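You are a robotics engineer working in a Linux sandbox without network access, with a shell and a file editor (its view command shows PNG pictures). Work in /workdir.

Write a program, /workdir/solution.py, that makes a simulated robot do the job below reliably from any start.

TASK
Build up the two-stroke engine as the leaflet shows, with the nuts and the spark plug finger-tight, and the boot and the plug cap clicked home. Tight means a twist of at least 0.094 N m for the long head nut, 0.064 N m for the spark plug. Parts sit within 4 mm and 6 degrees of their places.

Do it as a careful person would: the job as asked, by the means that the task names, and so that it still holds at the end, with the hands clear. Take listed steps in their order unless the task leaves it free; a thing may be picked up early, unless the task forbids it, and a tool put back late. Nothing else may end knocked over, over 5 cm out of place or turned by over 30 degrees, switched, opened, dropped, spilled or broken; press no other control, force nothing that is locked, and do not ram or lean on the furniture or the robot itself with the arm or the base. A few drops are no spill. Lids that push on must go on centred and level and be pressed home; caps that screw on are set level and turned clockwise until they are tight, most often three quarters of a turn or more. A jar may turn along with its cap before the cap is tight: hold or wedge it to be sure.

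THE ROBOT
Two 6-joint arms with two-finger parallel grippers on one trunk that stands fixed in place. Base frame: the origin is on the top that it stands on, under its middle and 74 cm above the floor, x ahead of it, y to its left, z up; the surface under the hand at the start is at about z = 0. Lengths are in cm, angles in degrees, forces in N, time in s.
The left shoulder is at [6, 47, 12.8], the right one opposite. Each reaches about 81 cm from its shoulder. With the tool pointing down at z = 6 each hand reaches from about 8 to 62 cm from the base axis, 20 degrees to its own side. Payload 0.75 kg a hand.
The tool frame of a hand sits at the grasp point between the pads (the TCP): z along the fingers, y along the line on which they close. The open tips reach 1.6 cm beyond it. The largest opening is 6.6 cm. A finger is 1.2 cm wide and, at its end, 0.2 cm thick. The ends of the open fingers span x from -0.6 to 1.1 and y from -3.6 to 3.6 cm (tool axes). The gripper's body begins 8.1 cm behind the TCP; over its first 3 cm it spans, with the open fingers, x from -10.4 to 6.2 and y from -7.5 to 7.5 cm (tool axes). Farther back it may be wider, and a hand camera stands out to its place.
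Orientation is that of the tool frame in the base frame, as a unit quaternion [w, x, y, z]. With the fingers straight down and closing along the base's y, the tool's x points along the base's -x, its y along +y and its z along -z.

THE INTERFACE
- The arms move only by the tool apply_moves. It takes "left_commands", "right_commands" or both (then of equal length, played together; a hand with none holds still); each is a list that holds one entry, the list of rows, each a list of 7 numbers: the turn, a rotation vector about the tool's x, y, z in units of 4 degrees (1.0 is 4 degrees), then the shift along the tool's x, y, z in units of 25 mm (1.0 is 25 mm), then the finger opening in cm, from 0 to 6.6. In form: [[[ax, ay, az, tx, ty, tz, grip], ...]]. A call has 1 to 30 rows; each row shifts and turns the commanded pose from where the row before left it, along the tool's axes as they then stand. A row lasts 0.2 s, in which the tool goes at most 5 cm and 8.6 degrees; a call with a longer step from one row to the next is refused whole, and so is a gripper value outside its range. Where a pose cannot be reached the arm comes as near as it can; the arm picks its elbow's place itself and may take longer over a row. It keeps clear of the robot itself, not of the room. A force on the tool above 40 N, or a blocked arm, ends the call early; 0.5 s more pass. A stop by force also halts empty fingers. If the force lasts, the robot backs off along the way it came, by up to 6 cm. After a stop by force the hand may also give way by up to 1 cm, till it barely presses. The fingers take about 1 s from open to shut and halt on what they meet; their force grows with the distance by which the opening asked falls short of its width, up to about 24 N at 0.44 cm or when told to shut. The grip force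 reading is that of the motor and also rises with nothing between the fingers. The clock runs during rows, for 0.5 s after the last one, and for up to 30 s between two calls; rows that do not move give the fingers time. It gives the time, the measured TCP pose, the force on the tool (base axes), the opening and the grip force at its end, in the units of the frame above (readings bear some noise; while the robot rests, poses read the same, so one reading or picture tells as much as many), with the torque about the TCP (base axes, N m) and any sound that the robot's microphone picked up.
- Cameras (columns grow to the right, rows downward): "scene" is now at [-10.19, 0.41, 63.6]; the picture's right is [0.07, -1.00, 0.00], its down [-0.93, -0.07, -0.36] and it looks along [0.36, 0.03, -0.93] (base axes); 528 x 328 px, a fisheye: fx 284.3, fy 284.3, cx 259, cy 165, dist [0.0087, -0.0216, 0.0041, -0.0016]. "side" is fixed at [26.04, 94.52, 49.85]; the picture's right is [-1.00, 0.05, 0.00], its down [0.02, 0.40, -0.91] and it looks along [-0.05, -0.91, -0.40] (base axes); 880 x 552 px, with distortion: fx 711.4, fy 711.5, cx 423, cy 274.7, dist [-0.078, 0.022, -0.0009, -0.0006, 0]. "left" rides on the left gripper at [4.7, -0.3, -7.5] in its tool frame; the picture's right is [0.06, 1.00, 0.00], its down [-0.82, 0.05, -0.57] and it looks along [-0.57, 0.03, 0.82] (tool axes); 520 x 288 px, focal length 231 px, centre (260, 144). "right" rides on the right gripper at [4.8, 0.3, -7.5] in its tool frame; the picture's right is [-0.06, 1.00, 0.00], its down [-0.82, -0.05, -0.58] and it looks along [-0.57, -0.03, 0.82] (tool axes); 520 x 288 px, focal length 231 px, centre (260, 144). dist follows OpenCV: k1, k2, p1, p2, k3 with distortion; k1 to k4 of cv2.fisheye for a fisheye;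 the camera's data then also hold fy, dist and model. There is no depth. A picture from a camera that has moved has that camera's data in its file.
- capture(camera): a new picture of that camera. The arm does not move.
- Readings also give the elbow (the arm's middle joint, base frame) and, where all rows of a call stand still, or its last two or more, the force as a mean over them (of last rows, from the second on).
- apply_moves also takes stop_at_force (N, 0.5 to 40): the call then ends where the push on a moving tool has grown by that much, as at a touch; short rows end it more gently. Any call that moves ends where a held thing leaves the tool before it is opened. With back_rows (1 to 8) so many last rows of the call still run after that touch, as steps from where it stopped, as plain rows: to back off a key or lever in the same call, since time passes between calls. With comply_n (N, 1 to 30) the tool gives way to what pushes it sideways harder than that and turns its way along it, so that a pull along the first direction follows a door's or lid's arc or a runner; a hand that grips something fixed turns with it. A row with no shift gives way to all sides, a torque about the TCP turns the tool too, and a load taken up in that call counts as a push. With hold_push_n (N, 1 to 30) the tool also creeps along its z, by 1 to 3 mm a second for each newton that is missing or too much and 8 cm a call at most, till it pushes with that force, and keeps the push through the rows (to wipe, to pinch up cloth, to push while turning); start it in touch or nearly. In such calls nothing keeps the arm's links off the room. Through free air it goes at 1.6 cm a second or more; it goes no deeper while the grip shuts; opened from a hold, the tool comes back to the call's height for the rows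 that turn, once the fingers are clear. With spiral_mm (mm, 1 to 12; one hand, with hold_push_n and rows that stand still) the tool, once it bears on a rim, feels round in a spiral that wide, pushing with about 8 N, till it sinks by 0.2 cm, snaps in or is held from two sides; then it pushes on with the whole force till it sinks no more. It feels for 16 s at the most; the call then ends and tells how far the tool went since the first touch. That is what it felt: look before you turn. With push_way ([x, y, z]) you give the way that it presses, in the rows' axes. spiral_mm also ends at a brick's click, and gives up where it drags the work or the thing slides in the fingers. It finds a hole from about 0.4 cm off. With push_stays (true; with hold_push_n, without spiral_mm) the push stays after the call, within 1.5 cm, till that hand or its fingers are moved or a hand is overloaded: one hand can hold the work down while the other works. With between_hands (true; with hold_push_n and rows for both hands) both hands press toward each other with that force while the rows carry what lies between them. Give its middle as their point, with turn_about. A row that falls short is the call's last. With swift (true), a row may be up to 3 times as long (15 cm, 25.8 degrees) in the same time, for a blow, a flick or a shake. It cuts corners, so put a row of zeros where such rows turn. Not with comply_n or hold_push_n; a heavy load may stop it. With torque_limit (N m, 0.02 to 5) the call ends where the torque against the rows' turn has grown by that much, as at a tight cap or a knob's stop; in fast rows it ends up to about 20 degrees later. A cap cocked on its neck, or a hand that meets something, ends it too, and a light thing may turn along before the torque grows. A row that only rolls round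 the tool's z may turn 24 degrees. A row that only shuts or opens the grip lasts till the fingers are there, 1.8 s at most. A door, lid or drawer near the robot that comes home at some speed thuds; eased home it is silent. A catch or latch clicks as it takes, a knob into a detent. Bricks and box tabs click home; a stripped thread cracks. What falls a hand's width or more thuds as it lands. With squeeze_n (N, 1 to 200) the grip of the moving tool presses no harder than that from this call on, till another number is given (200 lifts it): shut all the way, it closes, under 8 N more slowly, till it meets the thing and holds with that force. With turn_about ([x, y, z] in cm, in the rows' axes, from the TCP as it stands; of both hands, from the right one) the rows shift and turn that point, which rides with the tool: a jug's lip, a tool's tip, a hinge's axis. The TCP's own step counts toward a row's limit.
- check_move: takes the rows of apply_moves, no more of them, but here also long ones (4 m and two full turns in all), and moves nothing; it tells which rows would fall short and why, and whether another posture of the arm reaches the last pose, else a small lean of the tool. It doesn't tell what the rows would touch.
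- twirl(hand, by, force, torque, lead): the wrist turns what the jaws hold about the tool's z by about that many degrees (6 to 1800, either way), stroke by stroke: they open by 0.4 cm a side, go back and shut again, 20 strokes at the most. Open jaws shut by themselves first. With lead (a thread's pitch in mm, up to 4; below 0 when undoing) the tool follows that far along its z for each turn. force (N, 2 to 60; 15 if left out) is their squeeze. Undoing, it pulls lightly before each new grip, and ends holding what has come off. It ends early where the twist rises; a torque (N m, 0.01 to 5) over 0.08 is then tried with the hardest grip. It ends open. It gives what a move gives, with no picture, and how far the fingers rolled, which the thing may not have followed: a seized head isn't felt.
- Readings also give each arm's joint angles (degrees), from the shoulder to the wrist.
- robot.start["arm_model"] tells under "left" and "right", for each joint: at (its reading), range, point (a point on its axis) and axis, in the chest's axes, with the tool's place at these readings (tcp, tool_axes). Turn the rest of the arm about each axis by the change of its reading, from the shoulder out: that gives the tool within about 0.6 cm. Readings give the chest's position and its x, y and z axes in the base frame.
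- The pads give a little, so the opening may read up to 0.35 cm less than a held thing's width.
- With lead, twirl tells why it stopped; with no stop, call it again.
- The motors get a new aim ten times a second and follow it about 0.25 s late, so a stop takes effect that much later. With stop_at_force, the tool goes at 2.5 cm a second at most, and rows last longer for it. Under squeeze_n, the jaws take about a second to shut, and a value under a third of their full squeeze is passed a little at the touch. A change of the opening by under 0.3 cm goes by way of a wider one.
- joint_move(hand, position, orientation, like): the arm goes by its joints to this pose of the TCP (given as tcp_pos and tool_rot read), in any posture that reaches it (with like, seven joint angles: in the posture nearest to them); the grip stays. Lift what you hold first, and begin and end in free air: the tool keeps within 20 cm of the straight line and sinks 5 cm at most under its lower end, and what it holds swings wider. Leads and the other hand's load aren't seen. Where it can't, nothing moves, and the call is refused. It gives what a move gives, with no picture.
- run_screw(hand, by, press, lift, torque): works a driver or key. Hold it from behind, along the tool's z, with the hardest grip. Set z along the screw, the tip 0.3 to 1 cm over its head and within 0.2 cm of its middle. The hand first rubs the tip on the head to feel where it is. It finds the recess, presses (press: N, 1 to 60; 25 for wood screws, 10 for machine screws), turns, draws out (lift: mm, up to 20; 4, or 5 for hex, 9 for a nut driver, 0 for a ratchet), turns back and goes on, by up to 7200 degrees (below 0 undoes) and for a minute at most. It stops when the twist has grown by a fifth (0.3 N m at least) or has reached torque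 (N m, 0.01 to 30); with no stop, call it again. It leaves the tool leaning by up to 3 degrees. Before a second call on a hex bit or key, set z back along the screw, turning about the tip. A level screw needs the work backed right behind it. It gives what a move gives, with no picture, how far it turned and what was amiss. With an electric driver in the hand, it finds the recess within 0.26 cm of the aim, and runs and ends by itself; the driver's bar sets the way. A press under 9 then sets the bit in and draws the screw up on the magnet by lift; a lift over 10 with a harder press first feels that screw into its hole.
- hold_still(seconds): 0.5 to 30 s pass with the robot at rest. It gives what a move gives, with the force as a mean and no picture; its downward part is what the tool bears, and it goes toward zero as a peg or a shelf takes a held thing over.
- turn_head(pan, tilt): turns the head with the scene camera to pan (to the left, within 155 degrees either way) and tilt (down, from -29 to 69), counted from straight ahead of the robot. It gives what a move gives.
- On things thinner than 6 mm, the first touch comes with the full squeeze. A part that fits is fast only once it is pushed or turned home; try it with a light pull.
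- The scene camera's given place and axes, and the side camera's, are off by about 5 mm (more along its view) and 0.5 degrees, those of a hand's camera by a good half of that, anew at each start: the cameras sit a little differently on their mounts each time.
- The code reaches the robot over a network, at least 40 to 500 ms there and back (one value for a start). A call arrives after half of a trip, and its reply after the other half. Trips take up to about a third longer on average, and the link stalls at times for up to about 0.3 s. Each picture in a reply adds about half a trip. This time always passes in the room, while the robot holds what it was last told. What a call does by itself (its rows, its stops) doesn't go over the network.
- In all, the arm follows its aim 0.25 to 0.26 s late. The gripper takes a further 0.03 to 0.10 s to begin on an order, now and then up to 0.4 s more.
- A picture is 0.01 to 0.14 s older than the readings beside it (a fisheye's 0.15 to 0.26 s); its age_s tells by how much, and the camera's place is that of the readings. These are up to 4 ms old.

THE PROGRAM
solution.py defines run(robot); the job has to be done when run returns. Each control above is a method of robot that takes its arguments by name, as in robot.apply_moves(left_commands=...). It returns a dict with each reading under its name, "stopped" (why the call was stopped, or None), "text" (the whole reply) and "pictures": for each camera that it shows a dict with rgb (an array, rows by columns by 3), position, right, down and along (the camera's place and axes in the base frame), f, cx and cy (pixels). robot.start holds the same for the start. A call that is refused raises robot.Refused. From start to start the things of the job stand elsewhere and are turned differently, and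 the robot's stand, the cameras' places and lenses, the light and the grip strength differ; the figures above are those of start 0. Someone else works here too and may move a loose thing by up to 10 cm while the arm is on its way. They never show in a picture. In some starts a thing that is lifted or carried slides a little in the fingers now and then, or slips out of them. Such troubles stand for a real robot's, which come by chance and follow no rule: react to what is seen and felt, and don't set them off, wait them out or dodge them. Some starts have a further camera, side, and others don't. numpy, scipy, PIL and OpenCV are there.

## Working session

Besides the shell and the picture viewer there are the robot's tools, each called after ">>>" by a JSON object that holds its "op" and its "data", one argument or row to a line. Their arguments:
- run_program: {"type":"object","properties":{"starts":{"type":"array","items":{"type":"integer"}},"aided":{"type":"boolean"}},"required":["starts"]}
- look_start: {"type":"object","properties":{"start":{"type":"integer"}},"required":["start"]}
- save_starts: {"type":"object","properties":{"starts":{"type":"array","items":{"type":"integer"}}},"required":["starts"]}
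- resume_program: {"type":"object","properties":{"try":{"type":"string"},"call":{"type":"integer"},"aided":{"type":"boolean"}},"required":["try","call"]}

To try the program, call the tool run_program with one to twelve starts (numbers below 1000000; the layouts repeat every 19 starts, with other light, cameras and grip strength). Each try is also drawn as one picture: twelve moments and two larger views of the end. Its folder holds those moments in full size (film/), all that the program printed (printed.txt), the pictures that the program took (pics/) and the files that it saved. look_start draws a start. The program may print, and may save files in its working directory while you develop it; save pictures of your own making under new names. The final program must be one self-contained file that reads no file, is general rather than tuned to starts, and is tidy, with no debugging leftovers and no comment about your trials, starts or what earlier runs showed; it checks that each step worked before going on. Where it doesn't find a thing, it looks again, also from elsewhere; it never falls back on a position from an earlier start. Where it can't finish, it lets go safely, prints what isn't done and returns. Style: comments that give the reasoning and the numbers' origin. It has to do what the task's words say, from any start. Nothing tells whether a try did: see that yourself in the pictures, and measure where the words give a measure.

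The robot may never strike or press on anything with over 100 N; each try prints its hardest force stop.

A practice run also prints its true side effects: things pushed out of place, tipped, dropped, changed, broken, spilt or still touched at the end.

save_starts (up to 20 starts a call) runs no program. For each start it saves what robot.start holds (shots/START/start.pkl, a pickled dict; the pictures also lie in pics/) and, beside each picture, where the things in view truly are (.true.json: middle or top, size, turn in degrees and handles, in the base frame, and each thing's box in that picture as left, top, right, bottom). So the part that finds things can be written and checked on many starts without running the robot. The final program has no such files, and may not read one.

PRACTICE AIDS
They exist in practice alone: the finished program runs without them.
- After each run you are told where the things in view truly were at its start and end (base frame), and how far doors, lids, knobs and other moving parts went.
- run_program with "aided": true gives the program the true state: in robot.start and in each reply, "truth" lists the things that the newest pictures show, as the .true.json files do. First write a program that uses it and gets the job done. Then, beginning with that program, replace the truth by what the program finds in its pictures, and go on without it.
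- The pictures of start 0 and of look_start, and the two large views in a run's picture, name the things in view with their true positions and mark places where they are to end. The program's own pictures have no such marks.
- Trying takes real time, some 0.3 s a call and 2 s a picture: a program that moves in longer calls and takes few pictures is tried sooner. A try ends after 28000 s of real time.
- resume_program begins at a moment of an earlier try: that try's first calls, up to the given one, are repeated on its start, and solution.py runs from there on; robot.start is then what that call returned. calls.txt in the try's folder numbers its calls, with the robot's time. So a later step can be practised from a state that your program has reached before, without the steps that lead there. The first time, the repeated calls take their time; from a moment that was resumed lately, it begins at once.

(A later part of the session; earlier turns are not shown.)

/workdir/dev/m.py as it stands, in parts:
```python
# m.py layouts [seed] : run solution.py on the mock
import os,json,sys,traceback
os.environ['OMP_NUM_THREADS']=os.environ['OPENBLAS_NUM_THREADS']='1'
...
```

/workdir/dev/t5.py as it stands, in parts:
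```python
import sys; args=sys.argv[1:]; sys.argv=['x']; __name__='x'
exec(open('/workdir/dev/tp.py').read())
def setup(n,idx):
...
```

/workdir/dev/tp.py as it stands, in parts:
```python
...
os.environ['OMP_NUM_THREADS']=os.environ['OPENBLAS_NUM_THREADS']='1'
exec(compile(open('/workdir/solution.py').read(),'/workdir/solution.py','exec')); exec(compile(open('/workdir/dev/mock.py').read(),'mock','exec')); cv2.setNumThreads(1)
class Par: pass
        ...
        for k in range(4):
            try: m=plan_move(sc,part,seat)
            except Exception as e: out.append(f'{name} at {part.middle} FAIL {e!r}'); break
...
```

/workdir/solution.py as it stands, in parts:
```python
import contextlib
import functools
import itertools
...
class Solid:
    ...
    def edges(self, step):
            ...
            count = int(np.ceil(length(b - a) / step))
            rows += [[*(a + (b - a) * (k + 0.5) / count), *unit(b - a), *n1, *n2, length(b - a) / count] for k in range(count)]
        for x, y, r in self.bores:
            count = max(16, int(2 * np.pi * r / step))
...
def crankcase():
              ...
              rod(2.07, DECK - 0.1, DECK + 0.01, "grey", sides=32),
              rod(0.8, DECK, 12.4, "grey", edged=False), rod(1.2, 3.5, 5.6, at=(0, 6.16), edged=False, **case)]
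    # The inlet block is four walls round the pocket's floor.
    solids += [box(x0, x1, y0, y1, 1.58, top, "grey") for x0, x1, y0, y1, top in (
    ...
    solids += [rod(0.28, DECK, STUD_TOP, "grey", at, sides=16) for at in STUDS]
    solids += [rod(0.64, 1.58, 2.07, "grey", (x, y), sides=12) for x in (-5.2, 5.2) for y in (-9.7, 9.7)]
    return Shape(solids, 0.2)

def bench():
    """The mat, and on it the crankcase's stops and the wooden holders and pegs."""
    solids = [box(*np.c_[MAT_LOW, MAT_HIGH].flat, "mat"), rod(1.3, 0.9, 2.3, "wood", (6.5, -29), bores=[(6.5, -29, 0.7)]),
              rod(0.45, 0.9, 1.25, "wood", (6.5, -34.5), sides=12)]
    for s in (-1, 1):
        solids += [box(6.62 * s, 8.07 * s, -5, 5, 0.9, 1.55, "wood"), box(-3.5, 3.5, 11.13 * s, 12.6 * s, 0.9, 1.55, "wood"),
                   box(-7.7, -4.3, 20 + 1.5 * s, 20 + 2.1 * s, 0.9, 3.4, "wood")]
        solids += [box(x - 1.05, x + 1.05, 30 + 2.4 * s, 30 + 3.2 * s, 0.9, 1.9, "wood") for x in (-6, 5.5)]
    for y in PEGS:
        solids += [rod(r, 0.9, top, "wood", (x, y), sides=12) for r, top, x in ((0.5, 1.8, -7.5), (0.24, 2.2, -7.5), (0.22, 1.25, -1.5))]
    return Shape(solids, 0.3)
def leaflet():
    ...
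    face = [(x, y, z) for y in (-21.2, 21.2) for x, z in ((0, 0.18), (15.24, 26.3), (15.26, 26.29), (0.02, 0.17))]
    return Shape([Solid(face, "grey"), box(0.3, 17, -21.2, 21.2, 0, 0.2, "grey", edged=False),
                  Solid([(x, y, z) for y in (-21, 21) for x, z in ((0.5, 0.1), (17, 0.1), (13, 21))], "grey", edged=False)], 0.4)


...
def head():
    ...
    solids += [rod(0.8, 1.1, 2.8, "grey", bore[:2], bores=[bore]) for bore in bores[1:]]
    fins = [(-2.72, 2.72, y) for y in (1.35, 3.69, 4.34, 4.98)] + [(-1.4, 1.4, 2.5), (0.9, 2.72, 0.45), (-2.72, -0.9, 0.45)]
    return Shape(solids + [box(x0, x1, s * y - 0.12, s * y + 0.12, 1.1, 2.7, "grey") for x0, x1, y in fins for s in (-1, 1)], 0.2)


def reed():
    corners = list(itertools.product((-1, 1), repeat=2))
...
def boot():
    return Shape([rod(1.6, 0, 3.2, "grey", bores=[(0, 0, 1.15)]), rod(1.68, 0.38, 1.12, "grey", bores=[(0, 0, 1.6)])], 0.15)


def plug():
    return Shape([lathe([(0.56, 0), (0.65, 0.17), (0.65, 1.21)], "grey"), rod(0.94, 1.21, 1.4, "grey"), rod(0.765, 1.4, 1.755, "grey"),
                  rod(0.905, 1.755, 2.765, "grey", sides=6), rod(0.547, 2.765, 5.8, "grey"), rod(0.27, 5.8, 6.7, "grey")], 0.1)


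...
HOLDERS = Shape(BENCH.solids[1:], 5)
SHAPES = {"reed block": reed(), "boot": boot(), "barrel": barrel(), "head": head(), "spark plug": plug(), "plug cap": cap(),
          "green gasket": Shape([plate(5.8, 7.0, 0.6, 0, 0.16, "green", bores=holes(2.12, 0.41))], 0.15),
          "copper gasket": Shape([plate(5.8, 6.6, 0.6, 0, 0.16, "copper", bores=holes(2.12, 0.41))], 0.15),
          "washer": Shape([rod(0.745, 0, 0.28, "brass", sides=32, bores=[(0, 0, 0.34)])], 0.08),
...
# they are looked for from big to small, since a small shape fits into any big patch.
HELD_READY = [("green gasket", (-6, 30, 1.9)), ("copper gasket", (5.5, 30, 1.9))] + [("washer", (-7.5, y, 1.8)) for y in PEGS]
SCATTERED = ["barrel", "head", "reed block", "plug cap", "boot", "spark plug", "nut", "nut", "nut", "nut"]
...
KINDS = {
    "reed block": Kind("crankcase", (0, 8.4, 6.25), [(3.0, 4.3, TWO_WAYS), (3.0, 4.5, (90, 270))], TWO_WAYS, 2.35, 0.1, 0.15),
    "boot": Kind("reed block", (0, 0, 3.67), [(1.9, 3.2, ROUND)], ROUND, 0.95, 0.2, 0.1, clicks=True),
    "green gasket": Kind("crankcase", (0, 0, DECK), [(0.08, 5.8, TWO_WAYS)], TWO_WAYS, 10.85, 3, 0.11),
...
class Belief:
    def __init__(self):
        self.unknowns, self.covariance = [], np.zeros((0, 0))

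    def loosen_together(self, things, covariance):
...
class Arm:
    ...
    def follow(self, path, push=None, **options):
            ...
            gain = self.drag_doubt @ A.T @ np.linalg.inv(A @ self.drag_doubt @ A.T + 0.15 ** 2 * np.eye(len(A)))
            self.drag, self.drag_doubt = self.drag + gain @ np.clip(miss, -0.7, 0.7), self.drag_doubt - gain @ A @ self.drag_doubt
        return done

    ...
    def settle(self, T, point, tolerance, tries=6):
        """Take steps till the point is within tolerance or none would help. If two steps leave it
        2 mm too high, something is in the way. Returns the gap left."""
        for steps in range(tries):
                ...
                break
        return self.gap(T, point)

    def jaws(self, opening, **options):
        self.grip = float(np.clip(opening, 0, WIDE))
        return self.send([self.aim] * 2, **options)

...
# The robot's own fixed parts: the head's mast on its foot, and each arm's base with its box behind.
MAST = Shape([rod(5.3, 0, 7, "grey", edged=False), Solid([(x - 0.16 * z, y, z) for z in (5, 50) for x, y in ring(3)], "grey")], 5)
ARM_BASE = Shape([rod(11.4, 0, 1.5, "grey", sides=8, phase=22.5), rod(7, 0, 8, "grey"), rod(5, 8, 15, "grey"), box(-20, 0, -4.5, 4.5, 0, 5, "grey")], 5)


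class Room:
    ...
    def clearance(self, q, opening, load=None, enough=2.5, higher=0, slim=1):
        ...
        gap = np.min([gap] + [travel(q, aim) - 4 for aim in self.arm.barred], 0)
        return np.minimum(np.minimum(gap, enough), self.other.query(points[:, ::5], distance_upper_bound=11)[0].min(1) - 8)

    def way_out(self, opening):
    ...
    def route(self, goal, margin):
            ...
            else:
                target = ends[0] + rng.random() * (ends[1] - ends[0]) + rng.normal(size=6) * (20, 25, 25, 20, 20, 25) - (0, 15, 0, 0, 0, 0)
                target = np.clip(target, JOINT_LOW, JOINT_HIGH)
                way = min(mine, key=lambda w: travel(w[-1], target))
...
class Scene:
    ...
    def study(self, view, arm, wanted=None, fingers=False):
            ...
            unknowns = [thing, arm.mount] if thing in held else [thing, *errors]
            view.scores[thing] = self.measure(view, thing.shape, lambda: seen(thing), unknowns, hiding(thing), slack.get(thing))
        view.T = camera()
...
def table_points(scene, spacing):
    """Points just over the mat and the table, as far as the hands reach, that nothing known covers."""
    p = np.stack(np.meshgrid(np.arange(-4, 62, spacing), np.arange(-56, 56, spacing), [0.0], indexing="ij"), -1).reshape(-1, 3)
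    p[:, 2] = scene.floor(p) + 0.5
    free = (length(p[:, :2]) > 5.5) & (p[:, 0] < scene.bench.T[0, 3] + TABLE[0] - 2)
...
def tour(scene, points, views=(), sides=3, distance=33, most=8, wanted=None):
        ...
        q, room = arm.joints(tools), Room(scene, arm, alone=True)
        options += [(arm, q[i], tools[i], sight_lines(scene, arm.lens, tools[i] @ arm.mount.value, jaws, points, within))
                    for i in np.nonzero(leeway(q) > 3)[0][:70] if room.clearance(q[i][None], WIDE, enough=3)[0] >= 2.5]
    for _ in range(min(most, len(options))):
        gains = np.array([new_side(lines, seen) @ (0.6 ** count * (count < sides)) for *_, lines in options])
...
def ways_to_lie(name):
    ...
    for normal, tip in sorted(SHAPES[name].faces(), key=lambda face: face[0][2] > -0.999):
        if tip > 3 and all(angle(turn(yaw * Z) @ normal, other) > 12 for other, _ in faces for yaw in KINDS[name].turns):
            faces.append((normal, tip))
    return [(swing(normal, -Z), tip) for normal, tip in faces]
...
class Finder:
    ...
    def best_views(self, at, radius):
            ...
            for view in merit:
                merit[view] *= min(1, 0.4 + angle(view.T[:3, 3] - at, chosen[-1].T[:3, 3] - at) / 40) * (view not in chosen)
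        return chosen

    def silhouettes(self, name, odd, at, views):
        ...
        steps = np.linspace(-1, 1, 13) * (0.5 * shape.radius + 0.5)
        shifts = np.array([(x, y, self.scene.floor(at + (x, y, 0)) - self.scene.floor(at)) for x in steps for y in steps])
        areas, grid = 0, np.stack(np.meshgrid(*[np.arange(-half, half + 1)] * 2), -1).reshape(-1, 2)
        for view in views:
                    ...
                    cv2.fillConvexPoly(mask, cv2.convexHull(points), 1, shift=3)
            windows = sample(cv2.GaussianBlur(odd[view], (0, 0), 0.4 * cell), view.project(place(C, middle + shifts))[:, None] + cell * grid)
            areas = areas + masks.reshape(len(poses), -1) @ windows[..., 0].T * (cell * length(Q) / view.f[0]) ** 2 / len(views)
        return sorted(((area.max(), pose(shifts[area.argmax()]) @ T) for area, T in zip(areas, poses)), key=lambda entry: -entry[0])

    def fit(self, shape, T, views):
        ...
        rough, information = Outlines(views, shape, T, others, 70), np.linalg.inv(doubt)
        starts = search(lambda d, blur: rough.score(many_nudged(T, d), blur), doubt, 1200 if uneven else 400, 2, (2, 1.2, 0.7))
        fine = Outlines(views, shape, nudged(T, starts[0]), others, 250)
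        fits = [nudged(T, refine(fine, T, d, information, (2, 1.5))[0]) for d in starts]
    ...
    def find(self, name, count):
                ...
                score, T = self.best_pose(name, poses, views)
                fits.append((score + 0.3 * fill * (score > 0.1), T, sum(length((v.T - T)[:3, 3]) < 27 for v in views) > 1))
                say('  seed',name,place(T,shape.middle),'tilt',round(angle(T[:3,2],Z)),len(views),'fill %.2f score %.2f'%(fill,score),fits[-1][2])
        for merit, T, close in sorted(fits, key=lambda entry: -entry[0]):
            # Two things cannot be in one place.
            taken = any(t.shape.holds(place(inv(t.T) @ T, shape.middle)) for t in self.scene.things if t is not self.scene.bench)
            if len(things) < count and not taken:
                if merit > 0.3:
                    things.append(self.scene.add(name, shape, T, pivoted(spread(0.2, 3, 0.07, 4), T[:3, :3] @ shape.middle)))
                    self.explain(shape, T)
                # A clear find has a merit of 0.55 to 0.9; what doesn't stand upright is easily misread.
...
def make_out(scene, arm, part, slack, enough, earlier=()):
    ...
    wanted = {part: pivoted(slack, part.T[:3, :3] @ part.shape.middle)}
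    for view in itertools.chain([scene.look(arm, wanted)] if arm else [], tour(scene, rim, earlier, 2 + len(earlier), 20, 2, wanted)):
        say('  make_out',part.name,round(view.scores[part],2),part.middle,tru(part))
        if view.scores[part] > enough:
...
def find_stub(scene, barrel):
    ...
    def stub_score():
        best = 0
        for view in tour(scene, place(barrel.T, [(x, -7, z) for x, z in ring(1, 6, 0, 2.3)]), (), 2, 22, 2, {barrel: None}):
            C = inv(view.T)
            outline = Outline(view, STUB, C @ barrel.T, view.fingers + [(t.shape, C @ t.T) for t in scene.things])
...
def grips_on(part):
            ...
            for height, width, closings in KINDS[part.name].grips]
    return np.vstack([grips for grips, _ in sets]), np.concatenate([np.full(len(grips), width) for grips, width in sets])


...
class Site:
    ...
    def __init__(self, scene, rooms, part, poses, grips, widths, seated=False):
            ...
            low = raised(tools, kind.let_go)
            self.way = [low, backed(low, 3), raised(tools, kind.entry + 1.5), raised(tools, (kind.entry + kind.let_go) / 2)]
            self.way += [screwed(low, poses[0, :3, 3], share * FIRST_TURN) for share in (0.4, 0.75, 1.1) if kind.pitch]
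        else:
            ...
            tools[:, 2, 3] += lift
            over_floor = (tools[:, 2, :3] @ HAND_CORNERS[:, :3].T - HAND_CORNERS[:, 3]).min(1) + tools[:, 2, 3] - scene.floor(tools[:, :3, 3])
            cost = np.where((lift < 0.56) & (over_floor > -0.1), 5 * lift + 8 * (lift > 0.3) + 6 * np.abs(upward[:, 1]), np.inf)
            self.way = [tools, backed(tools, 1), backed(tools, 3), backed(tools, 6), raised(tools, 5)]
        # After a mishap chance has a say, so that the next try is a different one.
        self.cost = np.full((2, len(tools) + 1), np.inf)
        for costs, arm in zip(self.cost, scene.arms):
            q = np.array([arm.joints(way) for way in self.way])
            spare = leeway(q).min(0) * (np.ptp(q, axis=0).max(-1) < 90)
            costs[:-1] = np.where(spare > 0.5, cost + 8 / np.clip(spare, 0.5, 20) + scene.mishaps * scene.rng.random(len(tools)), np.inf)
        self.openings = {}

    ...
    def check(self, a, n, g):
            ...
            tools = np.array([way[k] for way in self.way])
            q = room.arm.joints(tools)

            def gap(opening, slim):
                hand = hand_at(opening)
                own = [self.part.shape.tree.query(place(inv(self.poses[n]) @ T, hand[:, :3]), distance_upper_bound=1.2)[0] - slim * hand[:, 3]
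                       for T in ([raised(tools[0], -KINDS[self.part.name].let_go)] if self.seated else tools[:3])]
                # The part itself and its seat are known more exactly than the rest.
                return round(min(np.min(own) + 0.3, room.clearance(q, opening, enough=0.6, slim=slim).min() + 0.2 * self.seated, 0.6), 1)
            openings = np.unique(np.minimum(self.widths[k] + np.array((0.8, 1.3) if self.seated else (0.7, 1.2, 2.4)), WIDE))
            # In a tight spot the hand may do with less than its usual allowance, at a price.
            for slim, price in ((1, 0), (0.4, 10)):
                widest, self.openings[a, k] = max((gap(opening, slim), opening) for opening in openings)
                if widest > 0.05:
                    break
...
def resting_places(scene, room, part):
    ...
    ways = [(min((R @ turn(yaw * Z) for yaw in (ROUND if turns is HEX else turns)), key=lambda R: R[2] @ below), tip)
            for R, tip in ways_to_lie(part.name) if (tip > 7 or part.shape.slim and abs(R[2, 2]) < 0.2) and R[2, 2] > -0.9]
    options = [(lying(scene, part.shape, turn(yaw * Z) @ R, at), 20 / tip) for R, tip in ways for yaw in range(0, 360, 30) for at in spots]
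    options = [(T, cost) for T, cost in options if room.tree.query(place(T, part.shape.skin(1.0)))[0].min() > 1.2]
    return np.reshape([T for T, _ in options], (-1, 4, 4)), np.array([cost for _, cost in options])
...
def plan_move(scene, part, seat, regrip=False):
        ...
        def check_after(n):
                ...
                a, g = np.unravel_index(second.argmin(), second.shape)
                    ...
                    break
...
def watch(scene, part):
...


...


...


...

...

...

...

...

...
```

```bash
cd /workdir; cat dev/ed.py; cat > /tmp/e1.py <<'EOF'
exec(open('/workdir/dev/ed.py').read())
A,B,C,D,E,F,G,H,I,J,K='a_geometry b_vision c_things d_belief e_arm f_scene g_finding h_parts i_hands j_mating k_run'.split()
import os
def s(f,a,b):
    p=f'/workdir/src/{f}.py'; t=open(p).read(); assert t.count(a)==1,(f,t.count(a),a); open(p,'w').write(t.replace(a,b))
s(A,'''import contextlib
''','''"""Builds up the two-stroke engine in the leaflet's order.

The arms' readings are off by far more than the parts' play, so all is done by eye. Models of the
things are fitted to the edges in the pictures, and one filter keeps track of both the things'
poses and the arms' errors. Each part is found, gripped, looked at in the fingers and offered to
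its seat. A look, a click or the twist then shows that it is home; if not, the step is done again.
"""
import contextlib
''')
s(A,'''            rows += [[*(a + (b - a) * (k + 0.5) / count), *unit(b - a), *n1, *n2, length(b - a) / count] for k in range(count)]
''','''            piece = (b - a) / count
            rows += [[*(a + piece * (k + 0.5)), *unit(piece), *n1, *n2, length(piece)] for k in range(count)]
''')
s(C,'''"mat"), rod(1.3, 0.9, 2.3, "wood", (6.5, -29), bores=[(6.5, -29, 0.7)]),
              rod(0.45, 0.9, 1.25, "wood", (6.5, -34.5), sides=12)]''','''"mat"),
              rod(1.3, 0.9, 2.3, "wood", (6.5, -29), bores=[(6.5, -29, 0.7)]),
              rod(0.45, 0.9, 1.25, "wood", (6.5, -34.5), sides=12)]''')
s(C,'''1.55, "wood"), box(-3.5, 3.5, 11.13 * s, 12.6 * s, 0.9, 1.55, "wood"),
''','''1.55, "wood"),
                   box(-3.5, 3.5, 11.13 * s, 12.6 * s, 0.9, 1.55, "wood"),
''')
s(C,'''(x, y), sides=12) for r, top, x in ((0.5''','''(x, y), sides=12)
                   for r, top, x in ((0.5''')
s(C,'''    return Shape([Solid(face, "grey"), box(0.3, 17, -21.2, 21.2, 0, 0.2, "grey", edged=False),
                  Solid([(x, y, z) for y in (-21, 21) for x, z in ((0.5, 0.1), (17, 0.1), (13, 21))], "grey", edged=False)], 0.4)
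''','''    stand = [(x, y, z) for y in (-21, 21) for x, z in ((0.5, 0.1), (17, 0.1), (13, 21))]
    return Shape([Solid(face, "grey"), box(0.3, 17, -21.2, 21.2, 0, 0.2, "grey", edged=False),
                  Solid(stand, "grey", edged=False)], 0.4)
''')
s(C,'''4.34, 4.98)] + [(-1.4, 1.4, 2.5), (0.9, 2.72, 0.45), (-2.72, -0.9, 0.45)]
    return Shape(solids + [box(x0, x1, s * y - 0.12, s * y + 0.12, 1.1, 2.7, "grey") for x0, x1, y in fins for s in (-1, 1)], 0.2)
''','''4.34, 4.98)]
    fins += [(-1.4, 1.4, 2.5), (0.9, 2.72, 0.45), (-2.72, -0.9, 0.45)]
    solids += [box(x0, x1, s * y - 0.12, s * y + 0.12, 1.1, 2.7, "grey") for x0, x1, y in fins for s in (-1, 1)]
    return Shape(solids, 0.2)
''')
s(C,'''bores=[(0, 0, 1.15)]), rod(1.68''','''bores=[(0, 0, 1.15)]),
                  rod(1.68''')
s(C,'''"grey"), rod(0.94, 1.21, 1.4, "grey"), rod(0.765, 1.4, 1.755, "grey"),
                  rod(0.905, 1.755, 2.765, "grey", sides=6), rod(0.547''','''"grey"), rod(0.94, 1.21, 1.4, "grey"),
                  rod(0.765, 1.4, 1.755, "grey"), rod(0.905, 1.755, 2.765, "grey", sides=6),
                  rod(0.547''')
s(C,'''"head": head(), "spark plug": plug(), "plug cap": cap(),
''','''"head": head(),
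          "spark plug": plug(), "plug cap": cap(),
''')
s(C,'''HELD_READY = [("green gasket", (-6, 30, 1.9)), ("copper gasket", (5.5, 30, 1.9))] + [("washer", (-7.5, y, 1.8)) for y in PEGS]''',
'''HELD_READY = [("green gasket", (-6, 30, 1.9)), ("copper gasket", (5.5, 30, 1.9)),
              *(("washer", (-7.5, y, 1.8)) for y in PEGS)]''')
s(C,'''(90, 270))], TWO_WAYS, 2.35''','''(90, 270))],
                       TWO_WAYS, 2.35''')
s(E,'''            self.drag, self.drag_doubt = self.drag + gain @ np.clip(miss, -0.7, 0.7), self.drag_doubt - gain @ A @ self.drag_doubt
''','''            self.drag = self.drag + gain @ np.clip(miss, -0.7, 0.7)
            self.drag_doubt = self.drag_doubt - gain @ A @ self.drag_doubt
''')
s(E,'''something is in the way. Returns the gap left."""''','''something is in the way."""''')
s(E,'''                break
        return self.gap(T, point)
''','''                return
''')
s(E,'''    def jaws(self, opening, **options):
        self.grip = float(np.clip(opening, 0, WIDE))
        return self.send([self.aim] * 2, **options)''','''    def jaws(self, opening):
        self.grip = float(np.clip(opening, 0, WIDE))
        self.send([self.aim] * 2)''')
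s(F,'''edged=False), Solid([(x - 0.16''','''edged=False),
              Solid([(x - 0.16''')
s(F,'''rod(7, 0, 8, "grey"), rod(5, 8, 15''','''rod(7, 0, 8, "grey"),
                  rod(5, 8, 15''')
s(F,'''        return np.minimum(np.minimum(gap, enough), self.other.query(points[:, ::5], distance_upper_bound=11)[0].min(1) - 8)
''','''        to_other_arm = self.other.query(points[:, ::5], distance_upper_bound=11)[0].min(1) - 8
        return np.minimum(np.minimum(gap, enough), to_other_arm)
''')
s(F,'''(ends[1] - ends[0]) + rng.normal(size=6) * (20, 25, 25, 20, 20, 25) - (0, 15, 0, 0, 0, 0)
                target = np.clip(target, JOINT_LOW, JOINT_HIGH)''','''(ends[1] - ends[0]) - (0, 15, 0, 0, 0, 0)
                target = np.clip(target + rng.normal(size=6) * (20, 25, 25, 20, 20, 25), JOINT_LOW, JOINT_HIGH)''')
s(F,'''unknowns, hiding(thing), slack.get(thing))''','''unknowns,
                                              hiding(thing), slack.get(thing))''')
s(G,'''    p = np.stack(np.meshgrid(np.arange(-4, 62, spacing), np.arange(-56, 56, spacing), [0.0], indexing="ij"), -1).reshape(-1, 3)
''','''    grid = np.meshgrid(np.arange(-4, 62, spacing), np.arange(-56, 56, spacing), [0.0], indexing="ij")
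    p = np.stack(grid, -1).reshape(-1, 3)
''')
s(G,'''        options += [(arm, q[i], tools[i], sight_lines(scene, arm.lens, tools[i] @ arm.mount.value, jaws, points, within))
                    for i in np.nonzero(leeway(q) > 3)[0][:70] if room.clearance(q[i][None], WIDE, enough=3)[0] >= 2.5]
''','''        for i in np.nonzero(leeway(q) > 3)[0][:70]:
            if room.clearance(q[i][None], WIDE, enough=3)[0] >= 2.5:
                lines = sight_lines(scene, arm.lens, tools[i] @ arm.mount.value, jaws, points, within)
                options.append((arm, q[i], tools[i], lines))
''')
s(H,'''        if tip > 3 and all(angle(turn(yaw * Z) @ normal, other) > 12 for other, _ in faces for yaw in KINDS[name].turns):
''','''        alike = [turn(yaw * Z) @ normal for yaw in KINDS[name].turns]
        if tip > 3 and all(angle(one, other) > 12 for other, _ in faces for one in alike):
''')
s(H,'''                merit[view] *= min(1, 0.4 + angle(view.T[:3, 3] - at, chosen[-1].T[:3, 3] - at) / 40) * (view not in chosen)
''','''                apart = angle(view.T[:3, 3] - at, chosen[-1].T[:3, 3] - at)
                merit[view] *= min(1, 0.4 + apart / 40) * (view not in chosen)
''')
s(H,'''self.scene.floor(at)) for x in steps for y in steps])''','''self.scene.floor(at))
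                           for x in steps for y in steps])''')
s(H,'''            windows = sample(cv2.GaussianBlur(odd[view], (0, 0), 0.4 * cell), view.project(place(C, middle + shifts))[:, None] + cell * grid)
            areas = areas + masks.reshape(len(poses), -1) @ windows[..., 0].T * (cell * length(Q) / view.f[0]) ** 2 / len(views)
        return sorted(((area.max(), pose(shifts[area.argmax()]) @ T) for area, T in zip(areas, poses)), key=lambda entry: -entry[0])
''','''            cells = view.project(place(C, middle + shifts))[:, None] + cell * grid
            windows = sample(cv2.GaussianBlur(odd[view], (0, 0), 0.4 * cell), cells)[..., 0]
            cell_area = (cell * length(Q) / view.f[0]) ** 2
            areas = areas + masks.reshape(len(poses), -1) @ windows.T * cell_area / len(views)
        best = [(area.max(), pose(shifts[area.argmax()]) @ T) for area, T in zip(areas, poses)]
        return sorted(best, key=lambda entry: -entry[0])
''')
s(H,'''blur), doubt, 1200 if uneven else 400''','''blur), doubt,
                        1200 if uneven else 400''')
s(H,'''                fits.append((score + 0.3 * fill * (score > 0.1), T, sum(length((v.T - T)[:3, 3]) < 27 for v in views) > 1))
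''','''                close = sum(length((view.T - T)[:3, 3]) < 27 for view in views) > 1
                fits.append((score + 0.3 * fill * (score > 0.1), T, close))
''')
s(H,'''shape.middle)) for t in self.scene.things if t is not self.scene.bench)
''','''shape.middle))
                        for t in self.scene.things if t is not self.scene.bench)
''')
s(H,'''                    things.append(self.scene.add(name, shape, T, pivoted(spread(0.2, 3, 0.07, 4), T[:3, :3] @ shape.middle)))
''','''                    doubt = pivoted(spread(0.2, 3, 0.07, 4), T[:3, :3] @ shape.middle)
                    things.append(self.scene.add(name, shape, T, doubt))
''')
s(H,'''    for view in itertools.chain([scene.look(arm, wanted)] if arm else [], tour(scene, rim, earlier, 2 + len(earlier), 20, 2, wanted)):
''','''    first = [scene.look(arm, wanted)] if arm else []
    for view in itertools.chain(first, tour(scene, rim, earlier, 2 + len(earlier), 20, 2, wanted)):
''')
s(H,'''        best = 0
        for view in tour(scene, place(barrel.T, [(x, -7, z) for x, z in ring(1, 6, 0, 2.3)]), (), 2, 22, 2, {barrel: None}):
''','''        best, mouth = 0, place(barrel.T, [(x, -7, z) for x, z in ring(1, 6, 0, 2.3)])
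        for view in tour(scene, mouth, (), 2, 22, 2, {barrel: None}):
''')
s(I,'''    return np.vstack([grips for grips, _ in sets]), np.concatenate([np.full(len(grips), width) for grips, width in sets])
''','''    return np.vstack([grips for grips, _ in sets]), np.array([width for grips, width in sets for _ in grips])
''')
s(I,'''raised(tools, kind.entry + 1.5), raised(tools, (kind''','''raised(tools, kind.entry + 1.5),
                        raised(tools, (kind''')
s(I,'''            over_floor = (tools[:, 2, :3] @ HAND_CORNERS[:, :3].T - HAND_CORNERS[:, 3]).min(1) + tools[:, 2, 3] - scene.floor(tools[:, :3, 3])
            cost = np.where((lift < 0.56) & (over_floor > -0.1), 5 * lift + 8 * (lift > 0.3) + 6 * np.abs(upward[:, 1]), np.inf)
''','''            lowest = (tools[:, 2, :3] @ HAND_CORNERS[:, :3].T - HAND_CORNERS[:, 3]).min(1) + tools[:, 2, 3]
            possible = (lift < 0.56) & (lowest - scene.floor(tools[:, :3, 3]) > -0.1)
            cost = np.where(possible, 5 * lift + 8 * (lift > 0.3) + 6 * np.abs(upward[:, 1]), np.inf)
''')
s(I,'''        # After a mishap chance has a say, so that the next try is a different one.
        self.cost''','''        self.cost''')
s(I,'''            costs[:-1] = np.where(spare > 0.5, cost + 8 / np.clip(spare, 0.5, 20) + scene.mishaps * scene.rng.random(len(tools)), np.inf)
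''','''            # After a mishap chance has a say, so that the next try is a different one.
            chance = scene.mishaps * scene.rng.random(len(tools))
            costs[:-1] = np.where(spare > 0.5, cost + 8 / np.clip(spare, 0.5, 20) + chance, np.inf)
''')
s(I,'''            q = room.arm.joints(tools)

            def gap(opening, slim):
                hand = hand_at(opening)
                own = [self.part.shape.tree.query(place(inv(self.poses[n]) @ T, hand[:, :3]), distance_upper_bound=1.2)[0] - slim * hand[:, 3]
                       for T in ([raised(tools[0], -KINDS[self.part.name].let_go)] if self.seated else tools[:3])]
                # The part itself and its seat are known more exactly than the rest.
                return round(min(np.min(own) + 0.3, room.clearance(q, opening, enough=0.6, slim=slim).min() + 0.2 * self.seated, 0.6), 1)
            openings = np.unique(np.minimum(self.widths[k] + np.array((0.8, 1.3) if self.seated else (0.7, 1.2, 2.4)), WIDE))
''','''            q = room.arm.joints(tools)
            on_part = [raised(tools[0], -KINDS[self.part.name].let_go)] if self.seated else tools[:3]

            def gap(opening, slim):
                hand = hand_at(opening)
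                points = [place(inv(self.poses[n]) @ T, hand[:, :3]) for T in on_part]
                own = (self.part.shape.tree.query(points, distance_upper_bound=1.2)[0] - slim * hand[:, 3]).min()
                others = room.clearance(q, opening, enough=0.6, slim=slim).min()
                # The part itself and its seat are known more exactly than the rest.
                return round(min(own + 0.3, others + 0.2 * self.seated, 0.6), 1)
            spare = np.array((0.8, 1.3) if self.seated else (0.7, 1.2, 2.4))
            openings = np.unique(np.minimum(self.widths[k] + spare, WIDE))
''')
s(I,'''ways_to_lie(part.name) if (tip > 7''','''ways_to_lie(part.name)
            if (tip > 7''')
s(I,'''20 / tip) for R, tip in ways for yaw''','''20 / tip)
               for R, tip in ways for yaw''')
s(I,'''                cost = again.check(a, n, g) + end.check(a, finish[a, :, g].argmin(), g) if second[a, g] < detour[n] else np.inf
                if cost < second[a, g] + 3 or second[a, g] >= detour[n]:
                    break
''','''                if second[a, g] >= detour[n]:
                    cost = np.inf
                    break
                cost = again.check(a, n, g) + end.check(a, finish[a, :, g].argmin(), g)
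                if cost < second[a, g] + 3:
                    break
''')
s(I,'''def over_seat(part, seat):
    return length((part.T - seat)[:2, 3]) < 2.5 and (part.T - seat)[2, 3] > -1.5
''','''def over_seat(part, seat):
    return length((part.T - seat)[:2, 3]) < 2.5 and (part.T - seat)[2, 3] > -1.5


def way_off(part, seat):
    """How far a part that is on or over its seat must be raised to be 1.5 cm clear of it."""
    return (seat - part.T)[2, 3] + KINDS[part.name].entry + 1.5
''')
s(I,'''max((seat - part.T)[2, 3] + KINDS[part.name].entry + 1.5, 1) if''','''max(way_off(part, seat), 1) if''')
s(K,'''            way_out = (seat() - part.T)[2, 3] + KINDS[part.name].entry + 1.5 if over_seat(part, seat()) else 6 - part.middle[2]
            arm.line(raised(arm.tool(), max(way_out, 0)), 0.5, push=down(0))''','''            height = way_off(part, seat()) if over_seat(part, seat()) else 6 - part.middle[2]
            arm.line(raised(arm.tool(), max(height, 0)), 0.5, push=down(0))''')
s(I,'''    score = scene.look(part.hand).scores[part]
    say('  in hand',round(score,2),part.middle,round(angle(part.T[:3,2],Z),1),tru(part),'w',part.hand.width)
    return score
''','''    return scene.look(part.hand).scores[part]
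''')
s(I,'''    v=scene.look(arm''','''    scene.look(arm''')
s(I,'''say('  set down',round(v.scores[part],2),''','''say('  set down',''')
s(J,'''        self.aside[:2] += 0.13 * (0, 1, -1, 2, -2, 0, 3, -3)[failures % 8] * sight[:2] * (self.part.shape.radius < SMALL)
        e=self.arm.settle(self.tool(height + 0.3), self.part.value[:3, 3], self.tolerance)
        say('  aim',failures,-e)
''','''        if self.part.shape.radius < SMALL:
            self.aside[:2] += 0.13 * (0, 1, -1, 2, -2, 0, 3, -3)[failures % 8] * sight[:2]
        self.arm.settle(self.tool(height + 0.3), self.part.value[:3, 3], self.tolerance)
        say('  aim',failures,-self.arm.gap(self.tool(height + 0.3), self.part.value[:3, 3]))
''')
s(J,'''        self.arm.step(self.tool(height), self.part.value[:3, 3], self.tolerance * (1, 1, 2, 1.5, 1.5, 1.5), push=down(push))
''','''        tolerance = self.tolerance * (1, 1, 2, 1.5, 1.5, 1.5)
        self.arm.step(self.tool(height), self.part.value[:3, 3], tolerance, push=down(push))
''')
s(J,'''            if self.part.clicked or level < kind.let_go + min(0.2 + 0.1 * failures, 0.5, (kind.entry - kind.let_go) / 2.5):
''','''            short = min(0.2 + 0.1 * failures, 0.5, (kind.entry - kind.let_go) / 2.5)
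            if self.part.clicked or level < kind.let_go + short:
''')
s(J,'''        runs = [(next(n for n in range(73) if n == 72 or not fine[(i + n) % 72] or n and not smooth[(i + n) % 72]), i) for i in range(72)]
        return max(runs)

    def merit(count, lean):
        return (5 * count - 5) // 60 * 60 + 200 - 2.5 * abs(lean) + count / 10 + 20 * scene.mishaps * luck if count > 18 else 0
''','''        """The length and start of the longest run of fine directions with no jump of the wrist in it."""
        def run_from(i):
            return next((n for n in range(72) if not fine[(i + n) % 72] or n and not smooth[(i + n) % 72]), 72)
        return max((run_from(i), i) for i in range(72))

    def merit(count, lean):
        """Only whole sixths of a turn count, and a stroke needs 90 degrees to hold one wherever the flats are."""
        sixths = (5 * count - 5) // 60 * 60
        return sixths + 200 - 2.5 * abs(lean) + count / 10 + 20 * scene.mishaps * luck if count > 18 else 0
''')
s(J,'''        return self.arm.within_reach(pose(self.seat()[:3, 3] + over * Z) @ grip_poses(self.height, closings, [self.lean]))
''','''        grips = grip_poses(self.height, closings, [self.lean])
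        return self.arm.within_reach(pose(self.seat()[:3, 3] + over * Z) @ grips)
''')
s(J,'''        return arm.send([arm.aim] + [q + arm.lead(q, way, down(push)) for q, way in zip(path, ways)], swift=True, **options)
''','''        aims = [q + arm.lead(q, way, down(push)) for q, way in zip(path, ways)]
        return arm.send([arm.aim] + aims, swift=True, **options)
''')
s(J,'''        self.at, self.part.turned, self.part.value = self.at - moved, self.part.turned + moved, spun(self.part.T, -moved)
''','''        self.at -= moved
        self.part.turned += moved
        self.part.value = spun(self.part.T, -moved)
''')
s(K,'''for stud in STUDS] + [("spark plug"''','''for stud in STUDS]
         + [("spark plug"''')
EOF
python /tmp/e1.py && cat >> dev/harness.py <<'EOF'
_watch=watch
def watch(scene,part):
    score=_watch(scene,part); say('  in hand',round(score,2),part.middle,round(angle(part.T[:3,2],Z),1),tru(part),'w',part.hand.width); return score
EOF
grep -n "jaws(" src/*.py | grep -v "def "
cat > dev/final.py <<'EOF'
# the final build: the sources without the development statements, with a check for undefined and unused names
import glob,re,ast,builtins,sys,collections
t=''.join(open(f).read() for f in sorted(glob.glob('/workdir/src/[a-z]_*.py')))
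t=''.join(l for l in t.splitlines(True) if not re.match(r'\s*(say|mishap)\(',l))
out=sys.argv[1] if len(sys.argv)>1 else '/workdir/solution.py'
tree=ast.parse(t); open(out,'w').write(t)
import symtable
top=symtable.symtable(t,'s','exec'); G={s.get_name() for s in top.get_symbols() if s.is_assigned() or s.is_imported() or s.is_namespace()}
used=collections.Counter()
def walk(tab):
    for s in tab.get_symbols():
        n=s.get_name()
        if s.is_global() and s.is_referenced():
            used[n]+=1
            if n not in G and not hasattr(builtins,n): print('undefined',n,tab.get_name())
    def refs(tb): 
        r={s.get_name() for s in tb.get_symbols() if s.is_referenced()}
        for c in tb.get_children(): r|=refs(c)
        return r
    if str(tab.get_type()).lower().endswith('function'):
        R=refs(tab)
        for s in tab.get_symbols():
            if s.is_local() and s.get_name() not in R and s.get_name() not in('_','self','.0'): print('unused local',s.get_name(),'in',tab.get_name(),tab.get_lineno())
    for c in tab.get_children(): walk(c)
walk(top)
print('unused globals',sorted(G-set(used)-{n.id for n in ast.walk(tree) if isinstance(n,ast.Name) and isinstance(n.ctx,ast.Load)}))
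attrs={n.attr for n in ast.walk(tree) if isinstance(n,ast.Attribute) and isinstance(n.ctx,ast.Load)}
print('unused attributes',sorted(({n.attr for n in ast.walk(tree) if isinstance(n,ast.Attribute)}|{m.name for c in ast.walk(tree) if isinstance(c,ast.ClassDef) for m in c.body if isinstance(m,ast.FunctionDef)})-attrs))
print('long',[(i+1,len(l)) for i,l in enumerate(t.split('\n')) if len(l)>120], 'lines',t.count('\n'))
print('words',[(i+1,l.strip()) for i,l in enumerate(t.split('\n')) if re.search(r'\b(truth|tru|open\(|pickle|trial|layout|debug|TODO|start \d)',l)])
EOF
python dev/final.py /tmp/final_test.py
```

```text
def sub(f,a,b,n=1):
    p='/workdir/src/'+f; s=open(p).read(); assert s.count(a)>=1,(f,a); assert n!=1 or s.count(a)==1,(f,a,s.count(a)); open(p,'w').write(s.replace(a,b))
def between(f,a,b,new):
    p='/workdir/src/'+f; s=open(p).read(); i=s.index(a); j=s.index(b,i) if b else len(s); open(p,'w').write(s[:i]+new+s[j:])
src/j_mating.py:216:            arm.jaws(0)
src/j_mating.py:222:            arm.jaws(self.opening)
src/j_mating.py:231:        self.arm.jaws(self.opening)
src/k_run.py:32:            arm.jaws(max(arm.width + 1.2, arm.grip))
unused local piece in edges 124
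unused local z0 in prism 179
unused local z1 in prism 179
unused local at in lathe 193
unused local sides in lathe 193
unused local phase in lathe 193
unused local step in __init__ 206
unused local scale in pixels 300
unused local T in score 428
unused local blur in score 428
unused local y in bench 507
unused local stud in holes 531
unused local y0 in stub 536
unused local y1 in stub 536
unused local without in __init__ 1063
unused local thing in hiding 1285
unused local outline in slid_to_fit 1355
unused local unparked in tour 1433
unused local solid in silhouettes 1590
unused local information in fit 1619
unused local hues in painted 1636
unused local name in loose_parts 1704
unused local end in right_way_round 1770
unused local level in grips_on 1809
unused local arm in __init__ 1833
unused local spots in resting_places 1903
unused local turns in resting_places 1903
unused local seat in plan_move 1932
unused local n in lambda 1959
unused local scene in let_go 2054
unused local push in sweep 2330
unused globals ['run']
unused attributes ['index', 'owner']
long [] lines 2482
words [(847, '# The true hand is off its readings by a constant error in each joint, a shift of the'), (893, '"""The true pose of the tool, as far as it is known."""'), (900, '"""The readings at which the tool truly has the pose or poses T."""')]
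```

```bash
cd /workdir; grep -n "\.entry(\|\.index\b\|\.owner\|\.paint\b" src/*.py dev/mock.py dev/show.py dev/harness.py | cut -c1-190; grep -n "let_go(" src/*.py; python - <<'EOF'
import ast
t=open('/tmp/final_test.py').read(); tree=ast.parse(t)
for f in ast.walk(tree):
    if isinstance(f,ast.FunctionDef):
        st={n.id for n in ast.walk(f) if isinstance(n,ast.Name) and isinstance(n.ctx,ast.Store)}|{a.arg for a in f.args.args}
        ld={n.id for n in ast.walk(f) if isinstance(n,ast.Name) and isinstance(n.ctx,ast.Load)}
        if st-ld-{'_','self'}: print(f.name,f.lineno,st-ld-{'_','self'})
# defaults never overridden
calls={}
for n in ast.walk(tree):
    if isinstance(n,ast.Call):
        name=n.func.attr if isinstance(n.func,ast.Attribute) else getattr(n.func,'id',None)
        calls.setdefault(name,[]).append(n)
for f in ast.walk(tree):
    if isinstance(f,ast.FunctionDef) and f.name!='__init__':
        args=[a.arg for a in f.args.args if a.arg!='self']
        for i,a in enumerate(args):
            if i>=len(args)-len(f.args.defaults):
                given=[len(c.args)>i or any(k.arg==a or k.arg is None for k in c.keywords) for c in calls.get(f.name,[])]
                if not any(given): print('never given',f.name,a)
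                elif all(given): print('always given',f.name,a)
        if f.args.kwarg: print('kw',f.name,[ [k.arg for k in c.keywords] for c in calls.get(f.name,[]) if c.keywords][:12])
EOF
```

```text
src/a_geometry.py:120:        self.paint, self.bores, self.edged = paint, bores, edged
src/a_geometry.py:210:        self.owner = np.repeat(np.arange(len(parts)), [len(p) for p in parts])
src/a_geometry.py:256:            each = np.array([s.entry(eye, rays[near]) for s in self.solids])
src/b_vision.py:120:        k = k[shape.entry(eye, rays)[0] > 1 - 0.06 / length(rays)]
src/b_vision.py:124:            k = k[other.entry(back[:3, 3], rays)[0] > 1 - 0.15 / length(rays)]
src/b_vision.py:126:        self.index = k = k[::stride]
src/g_finding.py:80:        clear[clear] = shape.entry(back[:3, 3], Q[clear] @ back[:3, :3].T)[0] > 0.99
src/h_parts.py:193:        odd = {view: self.painted(view, shape.solids[0].paint) for view in self.views}
dev/mock.py:188:            r=rays[k]@B[:3,:3].T; d,which=sh.entry(e,r); hit=d<depth[k]; k,d,which,r=k[hit],d[hit],which[hit],r[hit]; depth[k]=d
dev/mock.py:191:                col[k[m]]=COL[{'finger':'black','boot':'black','leaflet':'white','mast':'black','base':'black'}.get(name,so.paint)]; shade[k[m]]=np.where(D.max(1)<-.01,.35,.7
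dev/harness.py:72:        say('=====',name,stud,'real',round(time.time()-SPY[0].t0),mem()); _build_in(scene,name,stud); checkpoint(scene,f'{STEPS.index((name,stud))}')
src/i_hands.py:263:def let_go(scene, part, T, doubt, opening):
src/i_hands.py:285:    let_go(scene, part, pose((part.T - move.goal)[:3, 3] * (1, 1, 0)) @ move.goal, spread(0.2, 2, 0.1, 3), move.leave)
src/j_mating.py:126:        let_go(scene, part, T, spread(0.06, 0.5, 0.05, 1), self.opening)
src/k_run.py:27:            let_go(scene, part, spun(seat(), bearing(part.T[:, 0])), spread(0.06, 0.5, 0.05, 1), arm.width + 1)
let_go 2054 {'scene'}
never given ring phase
kw prism [[None], [None]]
kw box [['edged'], ['edged'], ['edged']]
kw plate [['bores'], ['bores'], ['bores']]
kw lathe [[None], ['sides']]
kw rod [['at', None], ['at', None], ['at', None], ['sides'], ['sides'], ['edged'], ['at', 'edged', None], ['sides'], ['sides'], ['bores'], ['sides'], ['bores']]
always given search count
always given search keep
always given tour views
always given tour sides
always given tour distance
always given tour most
always given seek near
always given plan_move regrip
always given agreement blur
kw send [[None], ['swift', None]]
kw follow [['push'], ['push'], [None], ['swift'], ['push'], [None], ['push']]
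always given line speed
kw line [['push'], ['push'], ['push'], ['push'], ['push'], ['push'], ['push'], ['push']]
kw step [['push']]
always given study wanted
kw sweep [['torque_limit']]
```

```bash
cd /workdir; cat > /tmp/e2.py <<'EOF'
A,B,C,D,E,F,G,H,I,J,K='a_geometry b_vision c_things d_belief e_arm f_scene g_finding h_parts i_hands j_mating k_run'.split()
def s(f,a,b):
    p=f'/workdir/src/{f}.py' if '/' not in f else f; t=open(p).read(); assert t.count(a)==1,(f,t.count(a),a); open(p,'w').write(t.replace(a,b))
s(A,'''        parts = [s.edges(step) if s.edged else np.zeros((0, 13)) for s in solids]
        rows = np.vstack(parts)
        self.owner = np.repeat(np.arange(len(parts)), [len(p) for p in parts])
''','''        rows = np.vstack([s.edges(step) for s in solids if s.edged])
''')
s(A,'''        """The distance to the first solid on each ray, and that solid's number."""
        depth, which = np.full(len(rays), np.inf), np.zeros(len(rays), int)
        near = through_box(self.low, self.high, eye, rays)
        if len(near):
            each = np.array([s.entry(eye, rays[near]) for s in self.solids])
            depth[near], which[near] = each.min(0), each.argmin(0)
        return depth, which
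''','''        """The distance to the first solid on each ray."""
        near, depth = through_box(self.low, self.high, eye, rays), np.full(len(rays), np.inf)
        if len(near):
            depth[near] = np.min([s.entry(eye, rays[near]) for s in self.solids], 0)
        return depth
''')
s(A,'''    """The convex hull of some points. bores are (x, y, radius); paint names the colour."""''',
 '''    """The convex hull of some points. paint names the colour, and bores are (x, y, radius).
    One that is not edged hides things and is in the way, but is not fitted to pictures."""''')
s(B,'shape.entry(eye, rays)[0]','shape.entry(eye, rays)')
s(B,'other.entry(back[:3, 3], rays)[0]','other.entry(back[:3, 3], rays)')
s(B,'self.index = k = k[::stride]','k = k[::stride]')
s(B,'count=1200, keep=4,','count, keep,')
s(B,'du, dv, blur=0)','du, dv, blur)')
s(G,'back[:3, :3].T)[0] > 0.99','back[:3, :3].T) > 0.99')
s(G,'views=(), sides=3, distance=33, most=8, wanted=None','views, sides, distance, most, wanted=None')
s(H,'def seek(scene, name, near=None)','def seek(scene, name, near)')
s(H,'round the place near first, then all over the table, at last from lower down."""','round the place near, if given, then all over the table, then from lower down."""')
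s(I,'seat, regrip=False)','seat, regrip)')
s(I,'def let_go(scene, part,','def let_go(part,')
s(I,'let_go(scene, part,','let_go(part,'); s(J,'let_go(scene, part,','let_go(part,'); s(K,'let_go(scene, part,','let_go(part,')
s(E,'T, speed=1.0,','T, speed,')
s(K,'''    for arm in sorted(scene.arms, key=scene.parked):
        with contextlib.suppress(Trouble, scene.robot.Refused):
            if arm.load:
                set_down(scene, arm.load, plan_move(scene, arm.load, scene.crankcase.T, regrip=True))
            scene.park(arm)
''','''    for arm in 3 * sorted(scene.arms, key=scene.parked):    # three tries each
        try:
            if arm.dropped:
                arm.load = None
            if arm.load:
                set_down(scene, arm.load, plan_move(scene, arm.load, scene.crankcase.T, regrip=True))
            scene.park(arm)
        except (Trouble, scene.robot.Refused) as trouble:
            print(f"clearing away: {trouble}")
            scene.mishaps += 1
''')
s(K,'''    except (Trouble, robot.Refused) as trouble:
        print(f"Stopped''','''    except Exception as trouble:    # whatever the cause, the hands are still taken clear
        mishap(trouble)
        print(f"Stopped''')
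s('/workdir/dev/mock.py','d,which=sh.entry(e,r);','each=np.array([so.entry(e,r) for so in sh.solids]); d,which=each.min(0),each.argmin(0);')
s('/workdir/dev/tp.py','plan_move(sc,part,seat)','plan_move(sc,part,seat,False)')
EOF
python /tmp/e2.py; python dev/final.py /tmp/final_test.py | grep -v "unused local"; grep -n "say(\|say=" dev/mock.py | head; dev/mk.sh; (timeout 550 python dev/tp.py 0,3,9,12,15,16 2>&1 | cut -c1-170)
```

```text
unused globals ['run']
unused attributes []
long [] lines 2484
words [(844, '# The true hand is off its readings by a constant error in each joint, a shift of the'), (890, '"""The true pose of the tool, as far as it is known."""'), (897, '"""The readings at which the tool truly has the pose or poses T."""')]
2596 solution.py
layout
   0
   48s
   head at [ 33.9 -17.1   2.3] tilt 17 right [16.311183745467748, 27.394655043925006] lean 25 final True 
   spark plug (0, 0) 1.4 strokes left 0 330
   spark plug (0, 0) 0.25 strokes left 0 330
layout
   3
   27s
   spark plug (0, 0) 1.4 strokes right 0 330
   spark plug (0, 0) 0.25 strokes right 0 330
layout
   9
   31s
   spark plug (0, 0) 1.4 strokes right -8 185
   spark plug (0, 0) 0.25 strokes right 0 335
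layout
   12
   33s
   spark plug (0, 0) 1.4 strokes left 0 330
   spark plug (0, 0) 0.25 strokes left 0 330
layout
   15
   23s
   nut at [ 43.1  -29.8    2.04] tilt 0 right [9.89866462728695] lean -35 final True 
   spark plug (0, 0) 1.4 strokes left 0 330
   spark plug (0, 0) 0.25 strokes left 0 330
layout
   16
   27s
   reed block at [42.4   3.8   2.12] tilt 72 left [11.822688718088557] lean 70 final True 
   spark plug (0, 0) 1.4 strokes left 0 330
   spark plug (0, 0) 0.25 strokes right 0 335
MB 124
```

```bash
cd /workdir; python dev/final.py | grep -v "unused local"; (python dev/m.py 5 3 'M.slide=.04; M.slip=.003' > /tmp/m5.txt 2>&1 &  python dev/m.py 11 4 'M.slide=.04; M.slip=.003' > /tmp/m11.txt 2>&1 ; wait); cat /tmp/m5.txt /tmp/m11.txt
```

```text
unused globals ['run']
unused attributes []
long [] lines 2484
words [(844, '# The true hand is off its readings by a constant error in each joint, a shift of the'), (890, '"""The true pose of the tool, as far as it is known."""'), (897, '"""The readings at which the tool truly has the pose or poses T."""')]
Traceback (most recent call last):
  File "/workdir/dev/m.py", line 7, in <module>
    os.system(f'rm -rf /workdir/runs/m_{n}'); os.makedirs(f'/workdir/runs/m_{n}'); os.chdir(f'/workdir/runs/m_{n}'); t0=time.time(); M=Mock(n,int(sys.argv[2]) if len(sys.argv)>2 else 0)
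                                                                                                                        ^^^^
NameError: name 'time' is not defined. Did you forget to import 'time'?
Traceback (most recent call last):
  File "/workdir/dev/m.py", line 7, in <module>
    os.system(f'rm -rf /workdir/runs/m_{n}'); os.makedirs(f'/workdir/runs/m_{n}'); os.chdir(f'/workdir/runs/m_{n}'); t0=time.time(); M=Mock(n,int(sys.argv[2]) if len(sys.argv)>2 else 0)
                                                                                                                        ^^^^
NameError: name 'time' is not defined. Did you forget to import 'time'?
```

```bash
cd /workdir; sed -i 's/^import os,json,sys,traceback/import os,json,sys,traceback,time,pickle/' dev/m.py; (python dev/m.py 5 3 'M.slide=.04; M.slip=.003' > /tmp/m5.txt 2>&1 &  python dev/m.py 11 4 'M.slide=.04; M.slip=.003' > /tmp/m11.txt 2>&1 ; wait); cat /tmp/m5.txt /tmp/m11.txt
```

```text
      MOCK[108] green gasket SLIPPED at [29.5  6.5 22.3]
green gasket: it has slipped out of the fingers
      MOCK[162] copper gasket SLID [-0.13  0.    0.26]
      MOCK[184] head SLID [0.12 0.   0.33]
      MOCK[270] washer SLID [-0.05  0.    0.2 ]
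nut: tight after 2157 degrees
nut: tight after 2162 degrees
nut: tight after 2161 degrees
nut: tight after 2160 degrees
spark plug: tight after 1441 degrees
The engine is built up.
layout 5: DONE t=1389 calls=606 pics=137 events=[(108, 'green gasket SLIPPED at [29.5  6.5 22.3]'), (162, 'copper gasket SLID [-0.13  0.    0.26]'), (184, 'head SLID [0.12 0.   0.33]'), (270, 'washer SLID [-0.05  0.    0.2 ]')] real=300
      MOCK[86] boot SLID [0.04 0.   0.1 ]
      MOCK[170] copper gasket SLID [-0.    0.    0.34]
      MOCK[270] washer SLID [-0.01  0.    0.17]
nut: tight after 2162 degrees
nut: tight after 2157 degrees
      MOCK[415] nut SLID [0.01 0.   0.15]
nut: tight after 2160 degrees
nut: tight after 2162 degrees
      MOCK[547] spark plug SLID [-0.06  0.    0.09]
spark plug: tight after 1442 degrees
The engine is built up.
layout 11: DONE t=1426 calls=624 pics=136 events=[(86, 'boot SLID [0.04 0.   0.1 ]'), (170, 'copper gasket SLID [-0.    0.    0.34]'), (270, 'washer SLID [-0.01  0.    0.17]'), (415, 'nut SLID [0.01 0.   0.15]'), (547, 'spark plug SLID [-0.06  0.    0.09]')] real=301
```

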